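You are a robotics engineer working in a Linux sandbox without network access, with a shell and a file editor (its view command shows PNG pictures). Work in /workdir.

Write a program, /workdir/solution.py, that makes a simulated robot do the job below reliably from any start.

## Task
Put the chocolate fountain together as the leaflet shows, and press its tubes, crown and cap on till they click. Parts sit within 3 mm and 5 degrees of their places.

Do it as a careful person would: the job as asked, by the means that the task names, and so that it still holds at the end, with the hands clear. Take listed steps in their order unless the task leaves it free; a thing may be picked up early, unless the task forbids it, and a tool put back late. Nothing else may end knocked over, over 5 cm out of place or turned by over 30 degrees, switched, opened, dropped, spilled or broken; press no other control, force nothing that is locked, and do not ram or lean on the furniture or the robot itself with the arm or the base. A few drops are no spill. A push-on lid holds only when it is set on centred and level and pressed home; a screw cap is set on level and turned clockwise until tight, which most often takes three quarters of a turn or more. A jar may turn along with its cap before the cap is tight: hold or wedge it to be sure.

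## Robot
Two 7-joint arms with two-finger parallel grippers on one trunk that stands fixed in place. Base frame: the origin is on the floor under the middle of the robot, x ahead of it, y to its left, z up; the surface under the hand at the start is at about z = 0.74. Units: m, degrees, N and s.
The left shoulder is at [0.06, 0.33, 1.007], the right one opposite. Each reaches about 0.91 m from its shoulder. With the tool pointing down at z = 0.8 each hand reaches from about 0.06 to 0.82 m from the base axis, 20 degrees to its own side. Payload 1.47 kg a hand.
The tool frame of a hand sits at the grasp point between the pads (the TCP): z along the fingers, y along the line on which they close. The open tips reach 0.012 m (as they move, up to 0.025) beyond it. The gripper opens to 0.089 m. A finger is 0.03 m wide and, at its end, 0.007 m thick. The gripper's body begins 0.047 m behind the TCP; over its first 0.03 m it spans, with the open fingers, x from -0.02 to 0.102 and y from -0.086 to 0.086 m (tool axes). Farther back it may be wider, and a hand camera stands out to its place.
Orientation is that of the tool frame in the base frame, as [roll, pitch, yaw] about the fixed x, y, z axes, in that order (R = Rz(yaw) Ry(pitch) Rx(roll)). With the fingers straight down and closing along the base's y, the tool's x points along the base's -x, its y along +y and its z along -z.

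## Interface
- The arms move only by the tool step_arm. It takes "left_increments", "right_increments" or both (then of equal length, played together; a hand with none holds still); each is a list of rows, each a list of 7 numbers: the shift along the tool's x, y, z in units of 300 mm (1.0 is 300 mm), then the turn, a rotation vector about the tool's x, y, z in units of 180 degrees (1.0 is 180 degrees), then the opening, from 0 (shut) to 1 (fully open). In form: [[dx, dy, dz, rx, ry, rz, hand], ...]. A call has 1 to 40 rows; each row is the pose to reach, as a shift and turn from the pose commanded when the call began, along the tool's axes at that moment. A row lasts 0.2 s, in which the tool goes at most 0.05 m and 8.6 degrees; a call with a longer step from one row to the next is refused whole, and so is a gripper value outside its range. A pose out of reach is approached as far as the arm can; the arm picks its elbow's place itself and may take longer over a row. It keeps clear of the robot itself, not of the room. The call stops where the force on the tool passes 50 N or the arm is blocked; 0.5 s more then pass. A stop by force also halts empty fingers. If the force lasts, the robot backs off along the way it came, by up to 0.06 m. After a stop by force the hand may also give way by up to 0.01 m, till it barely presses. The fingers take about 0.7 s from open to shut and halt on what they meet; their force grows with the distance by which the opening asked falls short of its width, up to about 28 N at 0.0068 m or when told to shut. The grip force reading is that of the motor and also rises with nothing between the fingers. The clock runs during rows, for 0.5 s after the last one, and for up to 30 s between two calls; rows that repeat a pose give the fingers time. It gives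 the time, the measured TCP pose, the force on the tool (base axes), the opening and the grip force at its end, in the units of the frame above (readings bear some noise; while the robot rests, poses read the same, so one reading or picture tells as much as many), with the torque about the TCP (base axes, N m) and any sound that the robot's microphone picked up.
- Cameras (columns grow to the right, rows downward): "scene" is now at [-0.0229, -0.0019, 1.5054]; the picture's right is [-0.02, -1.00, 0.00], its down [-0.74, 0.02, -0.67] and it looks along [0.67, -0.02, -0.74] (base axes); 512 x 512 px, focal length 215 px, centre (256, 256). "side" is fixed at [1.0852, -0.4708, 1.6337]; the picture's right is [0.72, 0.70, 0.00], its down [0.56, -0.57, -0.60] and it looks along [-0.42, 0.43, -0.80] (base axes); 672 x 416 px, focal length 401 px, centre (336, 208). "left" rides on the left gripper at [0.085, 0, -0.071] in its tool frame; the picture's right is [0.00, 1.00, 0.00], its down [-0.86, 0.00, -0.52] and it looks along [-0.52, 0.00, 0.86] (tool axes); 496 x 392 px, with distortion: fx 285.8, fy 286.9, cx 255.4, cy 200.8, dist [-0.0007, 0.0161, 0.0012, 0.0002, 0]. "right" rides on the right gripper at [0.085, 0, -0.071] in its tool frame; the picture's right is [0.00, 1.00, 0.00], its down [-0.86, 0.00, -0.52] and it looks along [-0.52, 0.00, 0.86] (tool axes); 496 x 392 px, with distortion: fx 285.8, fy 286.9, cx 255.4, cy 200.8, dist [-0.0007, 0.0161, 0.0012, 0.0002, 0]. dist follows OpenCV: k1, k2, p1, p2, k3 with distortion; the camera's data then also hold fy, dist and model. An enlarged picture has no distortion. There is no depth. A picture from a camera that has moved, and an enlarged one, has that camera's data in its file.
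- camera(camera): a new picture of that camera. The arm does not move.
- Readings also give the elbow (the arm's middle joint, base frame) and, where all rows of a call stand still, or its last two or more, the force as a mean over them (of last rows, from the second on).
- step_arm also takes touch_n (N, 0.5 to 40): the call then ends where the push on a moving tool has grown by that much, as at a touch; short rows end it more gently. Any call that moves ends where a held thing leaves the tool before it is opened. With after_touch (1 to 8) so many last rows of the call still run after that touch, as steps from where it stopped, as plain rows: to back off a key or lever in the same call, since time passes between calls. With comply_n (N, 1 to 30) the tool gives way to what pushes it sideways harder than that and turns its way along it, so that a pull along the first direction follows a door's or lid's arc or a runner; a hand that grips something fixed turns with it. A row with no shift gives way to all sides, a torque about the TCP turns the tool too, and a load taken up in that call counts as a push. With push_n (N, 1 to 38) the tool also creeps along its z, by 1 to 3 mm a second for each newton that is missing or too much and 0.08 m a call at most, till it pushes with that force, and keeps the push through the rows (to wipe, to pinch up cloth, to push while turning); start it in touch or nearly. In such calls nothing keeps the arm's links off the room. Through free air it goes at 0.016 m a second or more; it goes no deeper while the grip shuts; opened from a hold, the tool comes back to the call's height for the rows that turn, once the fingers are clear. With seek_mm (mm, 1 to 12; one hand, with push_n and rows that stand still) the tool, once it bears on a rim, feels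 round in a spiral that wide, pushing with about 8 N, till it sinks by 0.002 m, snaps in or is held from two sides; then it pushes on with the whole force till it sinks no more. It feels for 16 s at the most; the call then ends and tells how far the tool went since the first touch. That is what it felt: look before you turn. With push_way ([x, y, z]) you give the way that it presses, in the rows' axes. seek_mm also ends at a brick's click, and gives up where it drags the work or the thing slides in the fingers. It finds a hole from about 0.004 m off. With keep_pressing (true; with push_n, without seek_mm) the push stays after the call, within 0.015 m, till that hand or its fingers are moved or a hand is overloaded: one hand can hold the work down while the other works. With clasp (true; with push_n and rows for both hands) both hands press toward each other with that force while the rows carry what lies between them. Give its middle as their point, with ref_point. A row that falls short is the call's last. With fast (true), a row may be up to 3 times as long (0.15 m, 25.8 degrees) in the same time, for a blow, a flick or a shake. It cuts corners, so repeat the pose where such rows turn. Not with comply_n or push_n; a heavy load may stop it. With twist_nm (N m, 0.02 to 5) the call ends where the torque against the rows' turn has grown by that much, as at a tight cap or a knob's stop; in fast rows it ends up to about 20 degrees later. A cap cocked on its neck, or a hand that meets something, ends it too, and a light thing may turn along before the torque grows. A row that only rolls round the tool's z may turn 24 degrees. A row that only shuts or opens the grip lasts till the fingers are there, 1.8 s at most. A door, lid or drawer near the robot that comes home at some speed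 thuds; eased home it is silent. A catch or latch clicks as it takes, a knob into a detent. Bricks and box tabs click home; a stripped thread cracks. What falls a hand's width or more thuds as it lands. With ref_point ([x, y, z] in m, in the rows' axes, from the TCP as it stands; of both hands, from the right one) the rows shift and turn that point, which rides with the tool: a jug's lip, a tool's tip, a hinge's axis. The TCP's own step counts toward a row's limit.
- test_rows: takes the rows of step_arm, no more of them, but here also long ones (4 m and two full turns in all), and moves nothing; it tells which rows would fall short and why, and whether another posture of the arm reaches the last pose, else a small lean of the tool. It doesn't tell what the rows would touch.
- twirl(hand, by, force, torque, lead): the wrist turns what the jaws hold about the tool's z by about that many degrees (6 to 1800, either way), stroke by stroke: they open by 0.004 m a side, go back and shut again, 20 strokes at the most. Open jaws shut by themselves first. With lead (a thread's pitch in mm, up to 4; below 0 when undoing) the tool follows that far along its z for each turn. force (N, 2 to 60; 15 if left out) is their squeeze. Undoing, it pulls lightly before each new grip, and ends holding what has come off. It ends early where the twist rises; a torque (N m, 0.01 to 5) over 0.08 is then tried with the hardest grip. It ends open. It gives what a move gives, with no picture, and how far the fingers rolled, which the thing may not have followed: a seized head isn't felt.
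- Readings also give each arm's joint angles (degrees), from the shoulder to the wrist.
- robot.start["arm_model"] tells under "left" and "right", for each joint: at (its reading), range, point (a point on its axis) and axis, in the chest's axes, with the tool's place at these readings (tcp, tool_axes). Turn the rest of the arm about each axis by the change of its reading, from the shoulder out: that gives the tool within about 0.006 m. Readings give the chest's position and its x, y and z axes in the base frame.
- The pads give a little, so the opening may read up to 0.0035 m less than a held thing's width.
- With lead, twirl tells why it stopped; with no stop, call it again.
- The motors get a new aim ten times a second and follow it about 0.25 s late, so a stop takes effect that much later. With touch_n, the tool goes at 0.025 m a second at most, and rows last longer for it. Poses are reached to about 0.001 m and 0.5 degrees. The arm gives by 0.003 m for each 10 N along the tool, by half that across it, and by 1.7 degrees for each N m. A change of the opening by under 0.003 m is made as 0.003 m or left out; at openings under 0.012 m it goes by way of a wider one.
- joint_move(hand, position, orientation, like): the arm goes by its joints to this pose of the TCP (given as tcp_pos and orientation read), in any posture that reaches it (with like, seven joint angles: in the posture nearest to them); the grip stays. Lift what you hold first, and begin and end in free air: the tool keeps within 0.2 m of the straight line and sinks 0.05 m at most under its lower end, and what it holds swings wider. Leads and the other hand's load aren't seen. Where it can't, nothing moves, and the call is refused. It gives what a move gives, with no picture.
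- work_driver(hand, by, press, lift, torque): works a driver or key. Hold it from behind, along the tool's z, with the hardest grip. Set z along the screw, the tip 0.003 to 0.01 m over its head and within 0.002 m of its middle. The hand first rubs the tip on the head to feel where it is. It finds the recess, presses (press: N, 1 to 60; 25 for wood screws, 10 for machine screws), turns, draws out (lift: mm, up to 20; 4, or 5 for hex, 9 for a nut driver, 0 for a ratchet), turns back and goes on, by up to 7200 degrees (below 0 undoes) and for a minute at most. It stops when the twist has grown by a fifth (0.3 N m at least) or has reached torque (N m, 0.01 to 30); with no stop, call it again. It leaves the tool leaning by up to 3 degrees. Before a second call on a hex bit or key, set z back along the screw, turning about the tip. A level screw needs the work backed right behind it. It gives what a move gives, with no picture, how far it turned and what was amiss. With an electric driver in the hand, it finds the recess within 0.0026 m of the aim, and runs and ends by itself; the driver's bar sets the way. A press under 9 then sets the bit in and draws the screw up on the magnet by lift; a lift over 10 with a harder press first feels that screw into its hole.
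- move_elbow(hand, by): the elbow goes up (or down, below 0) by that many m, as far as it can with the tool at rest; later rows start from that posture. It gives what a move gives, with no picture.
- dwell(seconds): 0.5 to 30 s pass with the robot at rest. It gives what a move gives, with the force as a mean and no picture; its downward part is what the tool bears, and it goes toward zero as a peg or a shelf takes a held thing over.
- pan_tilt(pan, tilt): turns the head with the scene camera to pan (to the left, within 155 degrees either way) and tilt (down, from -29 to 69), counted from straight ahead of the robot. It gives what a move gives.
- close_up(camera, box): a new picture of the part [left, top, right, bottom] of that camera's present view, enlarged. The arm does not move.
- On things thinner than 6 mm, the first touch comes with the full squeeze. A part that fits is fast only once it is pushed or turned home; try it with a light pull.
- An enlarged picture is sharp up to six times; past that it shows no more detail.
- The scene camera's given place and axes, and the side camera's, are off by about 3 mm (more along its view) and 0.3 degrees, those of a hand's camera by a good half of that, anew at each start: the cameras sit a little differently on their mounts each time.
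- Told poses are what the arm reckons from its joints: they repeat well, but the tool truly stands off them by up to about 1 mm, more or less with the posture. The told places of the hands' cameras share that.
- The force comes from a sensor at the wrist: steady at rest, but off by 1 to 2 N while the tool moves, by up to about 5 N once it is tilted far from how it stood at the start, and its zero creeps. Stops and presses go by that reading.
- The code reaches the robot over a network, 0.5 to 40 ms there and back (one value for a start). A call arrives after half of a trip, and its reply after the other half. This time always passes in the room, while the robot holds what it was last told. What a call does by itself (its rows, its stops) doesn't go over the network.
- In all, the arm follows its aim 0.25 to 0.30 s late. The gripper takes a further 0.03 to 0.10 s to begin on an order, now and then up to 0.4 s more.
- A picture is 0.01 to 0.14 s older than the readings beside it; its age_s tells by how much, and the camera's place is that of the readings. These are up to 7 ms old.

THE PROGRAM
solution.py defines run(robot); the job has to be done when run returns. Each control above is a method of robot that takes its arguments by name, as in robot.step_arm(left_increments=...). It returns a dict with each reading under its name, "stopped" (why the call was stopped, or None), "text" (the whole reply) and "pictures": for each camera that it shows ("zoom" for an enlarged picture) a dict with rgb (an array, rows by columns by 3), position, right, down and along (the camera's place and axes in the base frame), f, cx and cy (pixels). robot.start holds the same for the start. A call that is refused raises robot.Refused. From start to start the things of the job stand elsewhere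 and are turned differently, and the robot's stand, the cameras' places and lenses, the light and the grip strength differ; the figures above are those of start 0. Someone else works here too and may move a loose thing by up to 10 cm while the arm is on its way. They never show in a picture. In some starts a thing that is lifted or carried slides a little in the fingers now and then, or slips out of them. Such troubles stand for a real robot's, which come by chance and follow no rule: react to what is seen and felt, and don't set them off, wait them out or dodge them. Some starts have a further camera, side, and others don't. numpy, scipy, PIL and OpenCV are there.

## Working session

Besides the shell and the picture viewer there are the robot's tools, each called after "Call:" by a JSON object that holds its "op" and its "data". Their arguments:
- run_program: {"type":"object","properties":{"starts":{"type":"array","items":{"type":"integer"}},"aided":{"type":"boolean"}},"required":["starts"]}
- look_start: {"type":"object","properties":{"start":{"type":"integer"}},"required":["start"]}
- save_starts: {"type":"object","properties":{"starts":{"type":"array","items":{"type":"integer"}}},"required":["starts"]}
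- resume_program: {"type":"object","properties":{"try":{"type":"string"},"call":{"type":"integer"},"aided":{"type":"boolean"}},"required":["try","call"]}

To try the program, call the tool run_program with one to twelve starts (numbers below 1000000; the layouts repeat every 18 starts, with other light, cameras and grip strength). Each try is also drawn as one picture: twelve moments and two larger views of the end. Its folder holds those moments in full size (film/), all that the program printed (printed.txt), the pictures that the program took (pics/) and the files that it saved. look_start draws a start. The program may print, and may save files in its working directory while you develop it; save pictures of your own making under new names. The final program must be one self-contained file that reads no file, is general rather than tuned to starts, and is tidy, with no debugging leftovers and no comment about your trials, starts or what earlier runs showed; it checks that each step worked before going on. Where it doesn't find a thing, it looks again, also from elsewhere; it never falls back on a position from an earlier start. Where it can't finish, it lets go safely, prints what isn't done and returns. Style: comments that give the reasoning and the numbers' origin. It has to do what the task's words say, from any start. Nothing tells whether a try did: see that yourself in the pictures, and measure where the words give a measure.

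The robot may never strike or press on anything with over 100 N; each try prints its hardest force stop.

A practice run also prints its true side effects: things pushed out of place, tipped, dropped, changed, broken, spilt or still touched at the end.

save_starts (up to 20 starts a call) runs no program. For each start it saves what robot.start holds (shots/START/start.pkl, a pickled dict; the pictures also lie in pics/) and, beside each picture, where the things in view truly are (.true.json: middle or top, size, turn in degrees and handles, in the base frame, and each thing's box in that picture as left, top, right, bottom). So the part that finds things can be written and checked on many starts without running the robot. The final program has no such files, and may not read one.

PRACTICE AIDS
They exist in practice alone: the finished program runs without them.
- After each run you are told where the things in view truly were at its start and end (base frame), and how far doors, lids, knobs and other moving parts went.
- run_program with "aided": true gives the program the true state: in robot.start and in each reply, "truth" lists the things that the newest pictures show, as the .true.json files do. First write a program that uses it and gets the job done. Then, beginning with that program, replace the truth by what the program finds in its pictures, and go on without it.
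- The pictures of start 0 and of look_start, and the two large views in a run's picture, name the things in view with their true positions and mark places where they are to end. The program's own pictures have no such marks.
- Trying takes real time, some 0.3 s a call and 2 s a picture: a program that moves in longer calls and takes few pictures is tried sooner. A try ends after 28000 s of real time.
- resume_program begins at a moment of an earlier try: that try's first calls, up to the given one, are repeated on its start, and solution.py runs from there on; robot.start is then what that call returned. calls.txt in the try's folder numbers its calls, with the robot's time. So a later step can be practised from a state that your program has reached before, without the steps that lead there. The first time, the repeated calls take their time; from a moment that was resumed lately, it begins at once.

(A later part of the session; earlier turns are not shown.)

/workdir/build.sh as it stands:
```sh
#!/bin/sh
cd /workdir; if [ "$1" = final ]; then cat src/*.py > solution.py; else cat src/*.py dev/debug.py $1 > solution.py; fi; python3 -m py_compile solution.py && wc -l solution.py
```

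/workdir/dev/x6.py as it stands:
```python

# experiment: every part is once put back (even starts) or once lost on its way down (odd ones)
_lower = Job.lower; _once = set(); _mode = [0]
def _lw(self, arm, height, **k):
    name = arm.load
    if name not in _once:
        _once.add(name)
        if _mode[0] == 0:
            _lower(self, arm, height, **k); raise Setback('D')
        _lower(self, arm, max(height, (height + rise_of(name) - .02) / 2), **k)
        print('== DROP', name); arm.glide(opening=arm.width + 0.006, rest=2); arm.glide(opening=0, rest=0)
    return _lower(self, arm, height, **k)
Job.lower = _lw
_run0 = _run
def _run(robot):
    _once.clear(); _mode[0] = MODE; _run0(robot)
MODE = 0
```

```bash
cd /workdir && cat src/40_arm.py src/60_scene.py
```

```text
# ---------------------------------------------------------------------------------------------
# The arms
# ---------------------------------------------------------------------------------------------

FULL_OPENING = 0.0888                  # as the open gripper reads
PAD_BALLS = 40                         # the first so many of the hand's balls are its two pads
ROLLS = np.arange(-172.0, 173.0, 8.0)  # the angles of the last joint at which postures are tried
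# What a hand camera sees of a finger, from the inner edge of its tip (mm; the corners are rounded).
FINGER_SECTION = ((0, -1.5), (7.7, -1.5), (8.7, -38.6), (0, -38.6))
FINGERS = {side: Block([(x, side * y, z) for x in (-15, 14.2) for y, z in FINGER_SECTION]) for side in (1, -1)}
# Balls that cover the right arm in the head camera's pictures: link, place in its frame, radius (mm).
LINK_BALLS = np.array([
    (0, 0, 0, -150, 60), (0, 0, 0, -80, 65), (0, 0, 0, 0, 70),
    (1, 0, 0, 55, 65), (1, 0, -90, 60, 65), (1, 0, -105, 0, 62), (1, 0, -165, 20, 62),
    (2, 5, 10, -65, 58), (2, 45, 25, -5, 64),
    (3, 0, 0, 40, 60), (3, 38, -32, 42, 58), (3, 28, -65, 35, 56), (3, 75, -65, 42, 56), (3, 60, -55, 0, 58),
    (3, 55, -115, 25, 56), (3, 77, -135, 5, 54),
    (4, 0, 5, -150, 52), (4, 0, 25, -110, 55), (4, 0, 40, -55, 52), (4, 0, 40, 0, 52),
    (5, 0, 0, 0, 48), (5, 36, 0, -20, 48), (5, 72, 0, -35, 48), (5, 70, -5, 0, 48), (5, 70, 40, -10, 50)])

# held: the part in the tool frame. fits: whether it can be put on the fountain when held like this.
Grasp = collections.namedtuple("Grasp", "cost held width fits")


class Setback(Exception):
    """A step didn't work; the part is looked for and tried again."""


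def fingertip(width):
    """How far the tips reach beyond the TCP: they swing on 55 mm links, upright at 18 mm opening."""
    return np.sqrt(0.055 ** 2 - (width / 2 - 0.00894) ** 2) - 0.030


def hand_balls(width):
    """Balls (centres in the tool frame, radii) that fill the pads, links, body and camera of a hand.

    The sizes are in mm, from the robot's description and from pictures of the hand.
    """
    y, tip = 500 * width, 1000 * fingertip(width)
    balls = [(x, side * (y + 4), tip - back, 4) for side in (1, -1)
             for x in np.linspace(-11, 11, 4) for back in np.linspace(4, 34, 5)]
    knuckle_y, knuckle_z = 45 + 0.73 * y, -38 - 0.62 * y
    link_y, link_z = (knuckle_y + y + 14) / 2, (knuckle_z + tip - 40) / 2
    for side in (1, -1):
        balls += [(x, side * (y + 11), tip - back, 9) for x in (-5, 5) for back in (42, 54, 66)]
        balls += [(0, side * knuckle_y, knuckle_z, 9), (0, side * link_y, link_z, 9)]
        balls += [(side * 14, aside, -54, 8) for aside in range(-40, 41, 16)]
        balls += [(0, side * 20, -80, 30), (0, side * 8, -108, 38), (0, side * 8, -135, 38), (87, side * 5, -81, 17),
                  (-48, side * 6, -92, 11), (-48, side * 6, -110, 11)]
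    balls += [(65, 0, -100, 13), (48, 0, -112, 13), (0, -40, -163, 15), (0, 0, -170, 42)]
    balls = np.array(balls) / 1000
    return balls[:, :3], balls[:, 3]


def load_balls(body):
    """Balls that wrap a carried part: a string along its axis and a ring round its widest edge."""
    shape = body.shape
    r, z = shape.rz[shape.rz[:, 0].argmax()]
    ring = r * heading(np.arange(0, 360, 20.0)) + z * UP
    string = np.outer(np.linspace(0, shape.height, 8), UP)
    return body.p + np.vstack([ring, string]) @ body.R.T, np.r_[np.full(18, r / 6), np.full(8, min(r, 0.02))]


class Arm:
    """One arm, with its last readings and its moves.

    load is the name of the part in its hand, held that part in the tool frame, and grip its width there.
    """

    def __init__(self, robot, hand):
        self.robot, self.hand, self.kinematics = robot, hand, Kinematics(robot.start, hand)
        self.clicks = 0
        self.note(robot.start)
        self.opening, self.load, self.held, self.grip = self.width, None, None, None

    def note(self, reply):
        """Keep the readings of a reply, and count the click if one was heard."""
        self.p, self.q, self.force, self.width = (np.array(reply[f"{self.hand}_{key}"])[()]
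                                                  for key in ("tcp_pos", "joint angles", "ft_force", "width"))
        self.R = Rotation.from_euler("xyz", reply[f"{self.hand}_orientation"], degrees=True).as_matrix()
        self.clicks += bool(re.search(r"^heard.*(snap|click)", reply["text"], re.MULTILINE))
        return reply

    def glide(self, p=None, R=None, opening=None, speed=0.2, rest=0, **options):
        """Move the tool in a straight line, then stay there for rest rows. Returns why it stopped short, if so."""
        shift = np.zeros(3) if p is None else (p - self.p) @ self.R
        twist = np.zeros(3) if R is None else np.degrees(turn_vector(self.R.T @ R))
        self.opening = self.opening if opening is None else opening
        # A call has 40 rows at most; each lasts 0.2 s and has to turn by less than 8.6 degrees.
        count = int(np.ceil(max(min(norm(shift) / (0.2 * speed), 40 - rest), norm(twist) / 7, 1)))
        rows = [[*(shift * s / 0.3).tolist(), *(twist * s / 180).tolist(), float(min(self.opening / FULL_OPENING, 1))]
                for s in [*np.linspace(0, 1, count + 1)[1:], *[1] * rest]]
        return self.note(self.robot.step_arm(**{f"{self.hand}_increments": rows}, **options))["stopped"]

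    def swing(self, q):
        """Move by the joints to the posture q. With a load, long moves may be refused: they are halved."""
        origins, axes = self.kinematics.frames(q)
        orientation = Rotation.from_matrix(axes[0, -1]).as_euler("xyz", degrees=True)
        try:
            reply = self.robot.joint_move(hand=self.hand, position=origins[0, -1].tolist(),
                                          orientation=orientation.tolist(), like=q.tolist())
        except self.robot.Refused:
            if effort(q - self.q) < 8:
                raise Setback("the robot refuses the way") from None
            self.swing((self.q + q) / 2)
            return self.swing(q)
        if self.note(reply)["stopped"]:
            raise Setback(reply["stopped"])

    def grasp(self):
        return Grasp(0, self.held, self.width, True)

    def carried(self):
        return self.held.out_of(self.p, self.R)

    def fingers(self):
        return [Body(shape, self.p + self.R @ [0, side * self.width / 2, fingertip(self.width)], self.R)
                for side, shape in FINGERS.items()]

    def link_balls(self, q):
        """Balls from the shoulder over the elbow to the wrist, for postures q (n, 7)."""
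        origins, axes = self.kinematics.frames(q)
        link, centres = LINK_BALLS[:, 0], LINK_BALLS[:, 1:4] / 1000
        # The left arm is the right one's mirror image; sideways is z and y by turns along the arm.
        centres[np.arange(len(link)), 1 + link % 2] *= self.kinematics.sign[0]
        return origins[:, link] + np.einsum("nbij,bj->nbi", axes[:, link], centres), LINK_BALLS[:, 4] / 1000

    def balls(self, q):
        """Balls for the whole arm with its hand and its load, for postures q (n, 7)."""
        origins, axes = self.kinematics.frames(q)
        groups = [hand_balls(self.width)] + ([load_balls(self.held)] if self.held else [])
        groups = [self.link_balls(q)] + [(origins[:, -1:] + centres @ axes[:, -1].transpose(0, 2, 1), radii)
                                         for centres, radii in groups]
        return np.concatenate([centres for centres, _ in groups], 1), np.concatenate([radii for _, radii in groups])

    def heap(self):
        """The arm as it stands, without its load."""
        centres, radii = self.balls(self.q)
        count = len(radii) - (len(load_balls(self.held)[1]) if self.held else 0)
        return Balls(centres[0, :count], radii[:count])


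# ---------------------------------------------------------------------------------------------
# Keeping track of where things are
# ---------------------------------------------------------------------------------------------

class Scene:
    """What stands where, and the looking that keeps this true."""

    def __init__(self, robot, arms):
        self.robot, self.arms = robot, {arm.hand: arm for arm in arms}
        # The bodies by name, how well each was seen, and the names of those that make up the fountain so far.
        self.things, self.shares, self.fitted = {}, {}, ["base"]
        # Until the table is seen, the right arm takes no more room to its side than it needs for parking.
        self.table, self.wall = None, -0.68
        # Each camera as a view in the frame that it rides in, and how far it sits off its told place.
        self.lenses, self.offsets = {}, {name: np.zeros(3) for name in ("scene", *HANDS)}
        for hand, arm in self.arms.items():
            lens = self.lenses[hand] = View([robot.start["pictures"][hand]])
            lens.eye, lens.axes = (lens.eye - arm.p) @ arm.R, lens.axes @ arm.R

    def frame(self, camera):
        return (self.arms[camera].p, self.arms[camera].R) if camera in HANDS else (np.zeros(3), np.eye(3))

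    def shoot(self, camera, boxes):
        pictures = [self.robot.close_up(camera=camera, box=[int(v) for v in box])["pictures"]["zoom"] for box in boxes]
        return View(pictures, self.frame(camera)[1] @ self.offsets[camera])

    def look(self, camera, point=None, radius=None):
        """A view of the ball round a point, enlarged six times at most; without one, the whole view."""
        (p, R), lens = self.frame(camera), self.lenses[camera]
        if point is None:
            return self.shoot(camera, [[0, 0, *lens.size]])
        point = (point - p) @ R
        size = lens.size * np.clip(2 * radius / lens.pixel(point) / lens.size[1], 1 / 6, 1)
        corner = np.clip(lens.project(point) - size / 2, 0, lens.size - size)
        return self.shoot(camera, [np.round([*corner, *(corner + size)])])

    def look_at(self, arm, body):
        return self.look(arm.hand, body.centre, 1.2 * body.shape.size + 0.012)

    def mosaic(self, camera):
        """The camera's whole view, enlarged twice."""
        half = self.lenses[camera].size // 2
        return self.shoot(camera, [[*at, *(at + half)] for at in half * grid([0, 1], [0, 1]).reshape(-1, 2)])

    def overview(self):
        """The table in reach of the arms, as a mosaic from the head with about a pixel to the mm."""
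        if "scene" not in self.lenses:
            self.robot.pan_tilt(pan=0, tilt=50)
            self.lenses["scene"] = View([self.robot.camera(camera="scene")["pictures"]["scene"]])
        lens = self.lenses["scene"]
        corners = lens.project(grid([0.25, 1.05], [-0.64, 0.6], [TABLE, TABLE + 0.03]).reshape(-1, 3))
        low, high, side = corners.min(0), corners.max(0), int(0.46 * lens.f)
        counts = np.minimum(np.ceil((high - low) / side - 0.1), lens.size // side).astype(int)
        first = np.clip((low + high - counts * side) / 2, 0, lens.size - counts * side).astype(int)
        tiles = first + side * grid(*map(range, counts)).reshape(-1, 2)
        view = self.shoot("scene", [[*at, *(at + side)] for at in tiles])
        if self.table is None:
            self.table = find_table(view)
            self.things["leaflet"] = find_leaflet(view, self.table)
            # A wall runs some 0.18 m beyond the table's right edge.
            self.wall = self.table[0, 1] - 0.14
        return view

    def find(self, name):
        if name not in self.things:
            raise Setback(f"the {name} isn't to be seen")
        return self.things[name]

    def others(self, *names):
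        return [body for name, body in self.things.items() if name not in names]

    def screens(self, *names):
        """All that can hide the named things."""
        loads = [arm.carried() for arm in self.arms.values() if arm.held]
        return self.others(*names) + loads + [arm.heap() for arm in self.arms.values()]

    def seat(self, name):
        """The part as it will sit on the fountain."""
        return Body(SHAPES[name], self.things["base"].p + SEATS[name] * UP, np.eye(3))

    def calibrate(self, arm):
        """The fingers are where the hand is, so where they seem to be tells the camera's true place."""
        fingers = arm.fingers()
        seen, share = locate(self.look(arm.hand), fingers, [], motions(0.003 * np.eye(3)), 0.003)
        if share > SEEN:
            self.offsets[arm.hand] += (fingers[0].p - seen[0].p) @ arm.R
        return share > SEEN

    def doubtful(self):
        """The things whose place is not known, or not for sure."""
        known = [name for name in self.things if self.shares.get(name, 1) > SURE]
        return [name for name in SHAPES if name not in known + [arm.load for arm in self.arms.values()]]

    def due(self):
        return next((name for name in SEATS if name not in self.fitted), None)

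    def obstacles(self, *without):
        """All but the named things. If the part that is due isn't seen, it may well be on the fountain."""
        bodies = self.others(*without)
        if "stand" in self.things:
            bodies.append(Body(STAND_PIN, self.things["stand"].p, np.eye(3)))
        if "base" in self.things and self.due() in self.doubtful():
            bodies.append(self.seat(self.due()))
        return bodies

    def loose(self):
        return [name for name in SHAPES if name in self.things and name not in self.fitted]

    def in_sight(self, view, name):
        """Whether the view would show most of the thing, if it is where it is thought to be."""
        body = self.things[name]
        return len(visible_outline(view, [body], self.screens(name))[0]) > 0.55 * len(body.outline(view.eye)[0])

    def forget(self, name):
        self.fitted.remove(name)
        del self.things[name]

    def shift(self, names, by):
        for name in names:
            self.things[name] = self.things[name].moved(by)

    # ----- The whole table

    def survey(self, view, askew):
        """Confirm the things that the view shows, and search it for all that are missing or in doubt."""
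        if "base" in self.things:
            self.follow_fountain(view)
            if self.due() in self.doubtful():
                self.see_on_fountain(view, self.due())
        for name in self.loose():
            if self.in_sight(view, name):
                body = self.things.pop(name)
                (seen,), share = locate(view, [body], self.screens(), 0.7 * ON_TABLE, 0.004)
                # What hasn't moved keeps its pose, which may have been measured from closer by.
                moved = norm((seen.centre - body.centre) * LEVEL) > 0.004
                share = support(view, name, share, seen) + 0.05
                if share > SEEN:
                    self.accept(name, max(share, self.shares[name]), settled(seen, body) if moved else body)
        doubtful = self.doubtful()
        for body in self.others("stand", *doubtful):
            view.explain(body)
        # All that rests as it should is found first, so that its edges don't mislead the wider search.
        for wider in (False, True)[:1 + askew]:
            for name in self.doubtful():
                if name in SEATS or not wider:
                    self.accept(name, *self.search(view, name, wider))
                if name not in self.doubtful():
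                    view.explain(self.things[name])

    def accept(self, name, share, body):
        """Note a match, unless a better one is known."""
        if share > (self.shares[name] if name in self.things else SEEN):
            self.things[name], self.shares[name] = body, share

    def search(self, view, name, askew):
        """The best match in the view for a thing, with the share of its outline that is seen."""
        if name == "auger" and "stand" in self.things:
            share, body = self.auger_on(view, self.things["stand"])
            if share > SEEN:
                return share, body
        places = likely_places(view, name, self.table, self.others(*self.doubtful()))
        for arm in self.arms.values():
            places = places[~arm.heap().hides(places, view.eye)]
        found = find(view, SHAPES[name], places, self.screens(*self.doubtful()), askew)
        found = [(support(view, name, share, body), body) for share, body in found]
        if name == "stand" and "auger" not in self.fitted:
            # A plain brown block is easily mistaken; the auger that stands on it is not.
            found = [(share + self.auger_on(view, body)[0], body) for share, body in found]
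        return best_of([*found, (0.0, None)], 1)[0]

    def auger_on(self, view, stand):
        """How well the view bears out an auger upright on this stand, and that auger."""
        auger = Body(SHAPES["auger"], stand.p + stand.shape.height * UP, np.eye(3))
        leeway = motions(0.002 * np.eye(3)[:2], 0.3 * np.eye(3)[:2])
        (seen,), share = fit(view, [auger], self.screens("auger", "stand"), leeway, 0.003)
        return support(view, "auger", share, seen), settled(seen, auger)

    # ----- The fountain

    def fountain_error(self, view, leeway=0.006):
        """How far the fountain seems to stand from where it is thought to, or None if it isn't seen."""
        # The auger may lean by a degree on its pin, so it is left out.
        bodies = [self.things[name] for name in self.fitted if name != "auger"]
        screens, step = self.screens(*self.fitted), max(0.002, leeway / 25)
        seen, share = locate(view, bodies, screens, motions(np.diag([leeway, leeway, 0.001])), step)
        return seen[0].p - bodies[0].p if share > SEEN else None

    def follow_fountain(self, view):
        """Tell whether someone has moved the fountain, and if so, note where to."""
        for leeway in (0.006, 0.08):
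            error = self.fountain_error(view, leeway)
            if error is not None and norm(error * LEVEL) < 0.005:
                return False
        if error is not None:
            self.shift(self.fitted, error * LEVEL)
        return error is not None

    def see_fountain(self, arm, name):
        """Measure the place for a part with the camera that has measured the part: its errors cancel."""
        # Where the part hides its place, the basin round about shows in a wider view.
        for radius in (0.05, 0.2):
            error = self.fountain_error(self.look(arm.hand, self.seat(name).p, radius))
            if error is not None:
                return self.shift(self.fitted, error * LEVEL)

    def see_on_fountain(self, view, name):
        """Look for a part on its seat, where it counts as fitted, or hanging askew above that."""
        seat, screens = self.seat(name), self.screens(name)
        (home,), share = locate(view, [seat], screens, motions(np.diag([0.0007, 0.0007, 0.002]), np.eye(3)[:2]))
        # A part either slides all the way down or is caught on a rim, 9 mm or more over its seat.
        there = share > SEEN - 0.1 and norm(home.centre - seat.centre) < 0.005 and angle(home.axis, UP) < 4
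        if darkness(view, seat.centre) > SEEN if name == "cap" else there:
            self.things[name], self.shares[name] = seat, 1
            self.fitted.append(name)
            return
        leeway = motions(np.diag([0.005, 0.005, 0.012]), 10 * np.eye(3)[:2])
        (askew,), share = locate(view, [seat.moved(0.016 * UP)], screens, leeway, 0.003)
        if min(share, support(view, name, share, askew)) > SURE:
            self.accept(name, share, askew)

    # ----- Single parts, from close by

    def see_part(self, view, name):
        """Measure a part. Returns it as the camera sees it, which may be a little over or under its rest."""
        body = self.things.pop(name)
        found = [self.measure(view, name, body)]
        # From afar the cap is hardly more than a dark spot, so all its ways to rest are tried.
        if name == "cap" or found[0][0] < SEEN:
            rests = [Body.around(body.shape, body.foot() + height * UP, R) for R, height in body.shape.rests(30)]
            found += [self.measure(view, name, rest) for rest in rests]
        if body.foot()[2] < TABLE + 0.01:
            # With its tilt left free, any outline fits a little better.
            share, seen, tilted = self.measure(view, name, leaning(view, found[0][1], self.screens()))
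            found.append((share - 0.08, seen, tilted))
        share, seen, body = best_of(found, 1)[0]
        if share < SEEN:
            raise Setback(f"the {name} isn't where it was")
        self.accept(name, 1, body)
        return seen

    def see_neighbours(self, arm, name):
        """Measure the things beside a part too, as the hand may have to pass them by a few mm."""
        near = [other for other in self.loose()
                if other != name and self.things[other].distance(self.things[name].centre) < 0.1]
        view = self.look(arm.hand) if near else None
        for other in near:
            share, _, body = self.measure(view, other, self.things[other])
            if share > SURE and self.in_sight(view, other):
                self.things[other] = body

    def measure(self, view, name, body):
        """Fit a body that may have shifted and turned. Returns the share, and the body as seen and as it rests."""
        turns = np.diag([0.3, 0.3, 10]) if body.lying or name == "stand" else 0.3 * np.eye(3)
        (seen,), share = locate(view, [body], self.screens(name), motions(np.diag([0.01, 0.01, 0.001]), turns))
        return share, seen, settled(seen, body)

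    def see_load(self, arm):
        """Measure how the part sits in the hand, and tell whether it has slid or swivelled by much."""
        body = arm.carried()
        share, seen = match_load(self.look_at(arm, body), body, arm.R, self.others() + [arm.heap()])
        if share < SEEN - 0.1:
            raise Setback(f"the {arm.load} isn't seen in the hand")
        arm.held, arm.grip = seen.into(arm.p, arm.R), arm.width
        return norm(seen.p - body.p) > 0.004 or angle(seen.axis, body.axis) > 3
```

```bash
cd /workdir && ./build.sh dev/x6.py
```

```text
1922 solution.py
```

Call:
{"op": "run_program", "data": {"starts": [233,222]}}

```text
start 233: the program ran to its end; ended at 1100 s after 794 calls; force stops 0; side effects: none; picture: runs/033_start233/film.png
truly, at the start (base frame, m): fountain base middle [0.478, -0.027, 0.802], turned 98.0 degrees; fountain basin middle [0.534, 0.28, 0.758], turned 82.0 degrees; auger middle [0.733, -0.177, 0.873], turned -106.0 degrees; large tier middle [0.495, -0.228, 0.759], turned 102.0 degrees; medium tier middle [0.441, -0.506, 0.757], turned 179.0 degrees; small tier middle [0.683, -0.35, 0.756], turned 83.0 degrees; long tower tube middle [0.635, -0.022, 0.768], turned -9.0 degrees; medium tower tube middle [0.761, 0.274, 0.766], turned -13.0 degrees; short tower tube middle [0.68, 0.073, 0.762], turned -5.0 degrees; crown middle [0.577, -0.363, 0.756], turned 79.0 degrees; auger cap middle [0.581, 0.118, 0.749], turned -138.0 degrees
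truly, at the end (base frame, m): fountain base middle [0.478, -0.027, 0.802], turned 98.0 degrees; fountain basin middle [0.477, -0.027, 0.838], turned 32.0 degrees; auger middle [0.478, -0.027, 0.944], turned 157.0 degrees; large tier middle [0.477, -0.027, 0.877], turned 108.0 degrees; medium tier middle [0.477, -0.027, 0.937], turned -111.0 degrees; small tier middle [0.477, -0.027, 0.986], turned 133.0 degrees; long tower tube middle [0.477, -0.027, 0.87], turned -63.0 degrees; medium tower tube middle [0.477, -0.027, 0.934], turned 58.0 degrees; short tower tube middle [0.477, -0.027, 0.987], turned -112.0 degrees; crown middle [0.477, -0.027, 1.021], turned 129.0 degrees; auger cap middle [0.478, -0.027, 1.053], turned 87.0 degrees
t 1100 cpu 158 clicks 5 seeks 0 !! pick the large tier isn't where it was; The fountain is together.

start 222: the program ran to its end; ended at 1081 s after 779 calls; force stops 0; side effects: none; picture: runs/033_start222/film.png
truly, at the start (base frame, m): fountain base middle [0.565, 0.079, 0.802], turned -91.0 degrees; fountain basin middle [0.462, 0.346, 0.758], turned -179.0 degrees; auger middle [0.628, -0.098, 0.873], turned -107.0 degrees; large tier middle [0.373, -0.055, 0.759], turned 65.0 degrees; medium tier middle [0.593, -0.238, 0.757], turned 72.0 degrees; small tier middle [0.841, -0.181, 0.756], turned -31.0 degrees; long tower tube middle [0.723, 0.092, 0.768], turned 150.0 degrees; medium tower tube middle [0.635, 0.368, 0.766], turned -68.0 degrees; short tower tube middle [0.615, 0.259, 0.762], turned -143.0 degrees; crown middle [0.667, -0.38, 0.756], turned -123.0 degrees; auger cap middle [0.437, 0.127, 0.749], turned -67.0 degrees; auger stand middle [0.628, -0.098, 0.766], turned -107.0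 degrees
truly, at the end (base frame, m): fountain base middle [0.565, 0.079, 0.802], turned -91.0 degrees; fountain basin middle [0.565, 0.079, 0.838], turned 91.0 degrees; auger middle [0.566, 0.079, 0.944], turned -11.0 degrees; large tier middle [0.565, 0.079, 0.877], turned 35.0 degrees; medium tier middle [0.565, 0.079, 0.937], turned 102.0 degrees; small tier middle [0.565, 0.079, 0.986], turned 74.0 degrees; long tower tube middle [0.565, 0.079, 0.87], turned -115.0 degrees; medium tower tube middle [0.565, 0.079, 0.934], turned -83.0 degrees; short tower tube middle [0.565, 0.079, 0.987], turned 60.0 degrees; crown middle [0.565, 0.079, 1.021], turned -63.0 degrees; auger cap middle [0.566, 0.079, 1.053], turned 178.0 degrees
t 1081 cpu 154 clicks 5 seeks 0 The fountain is together.
```

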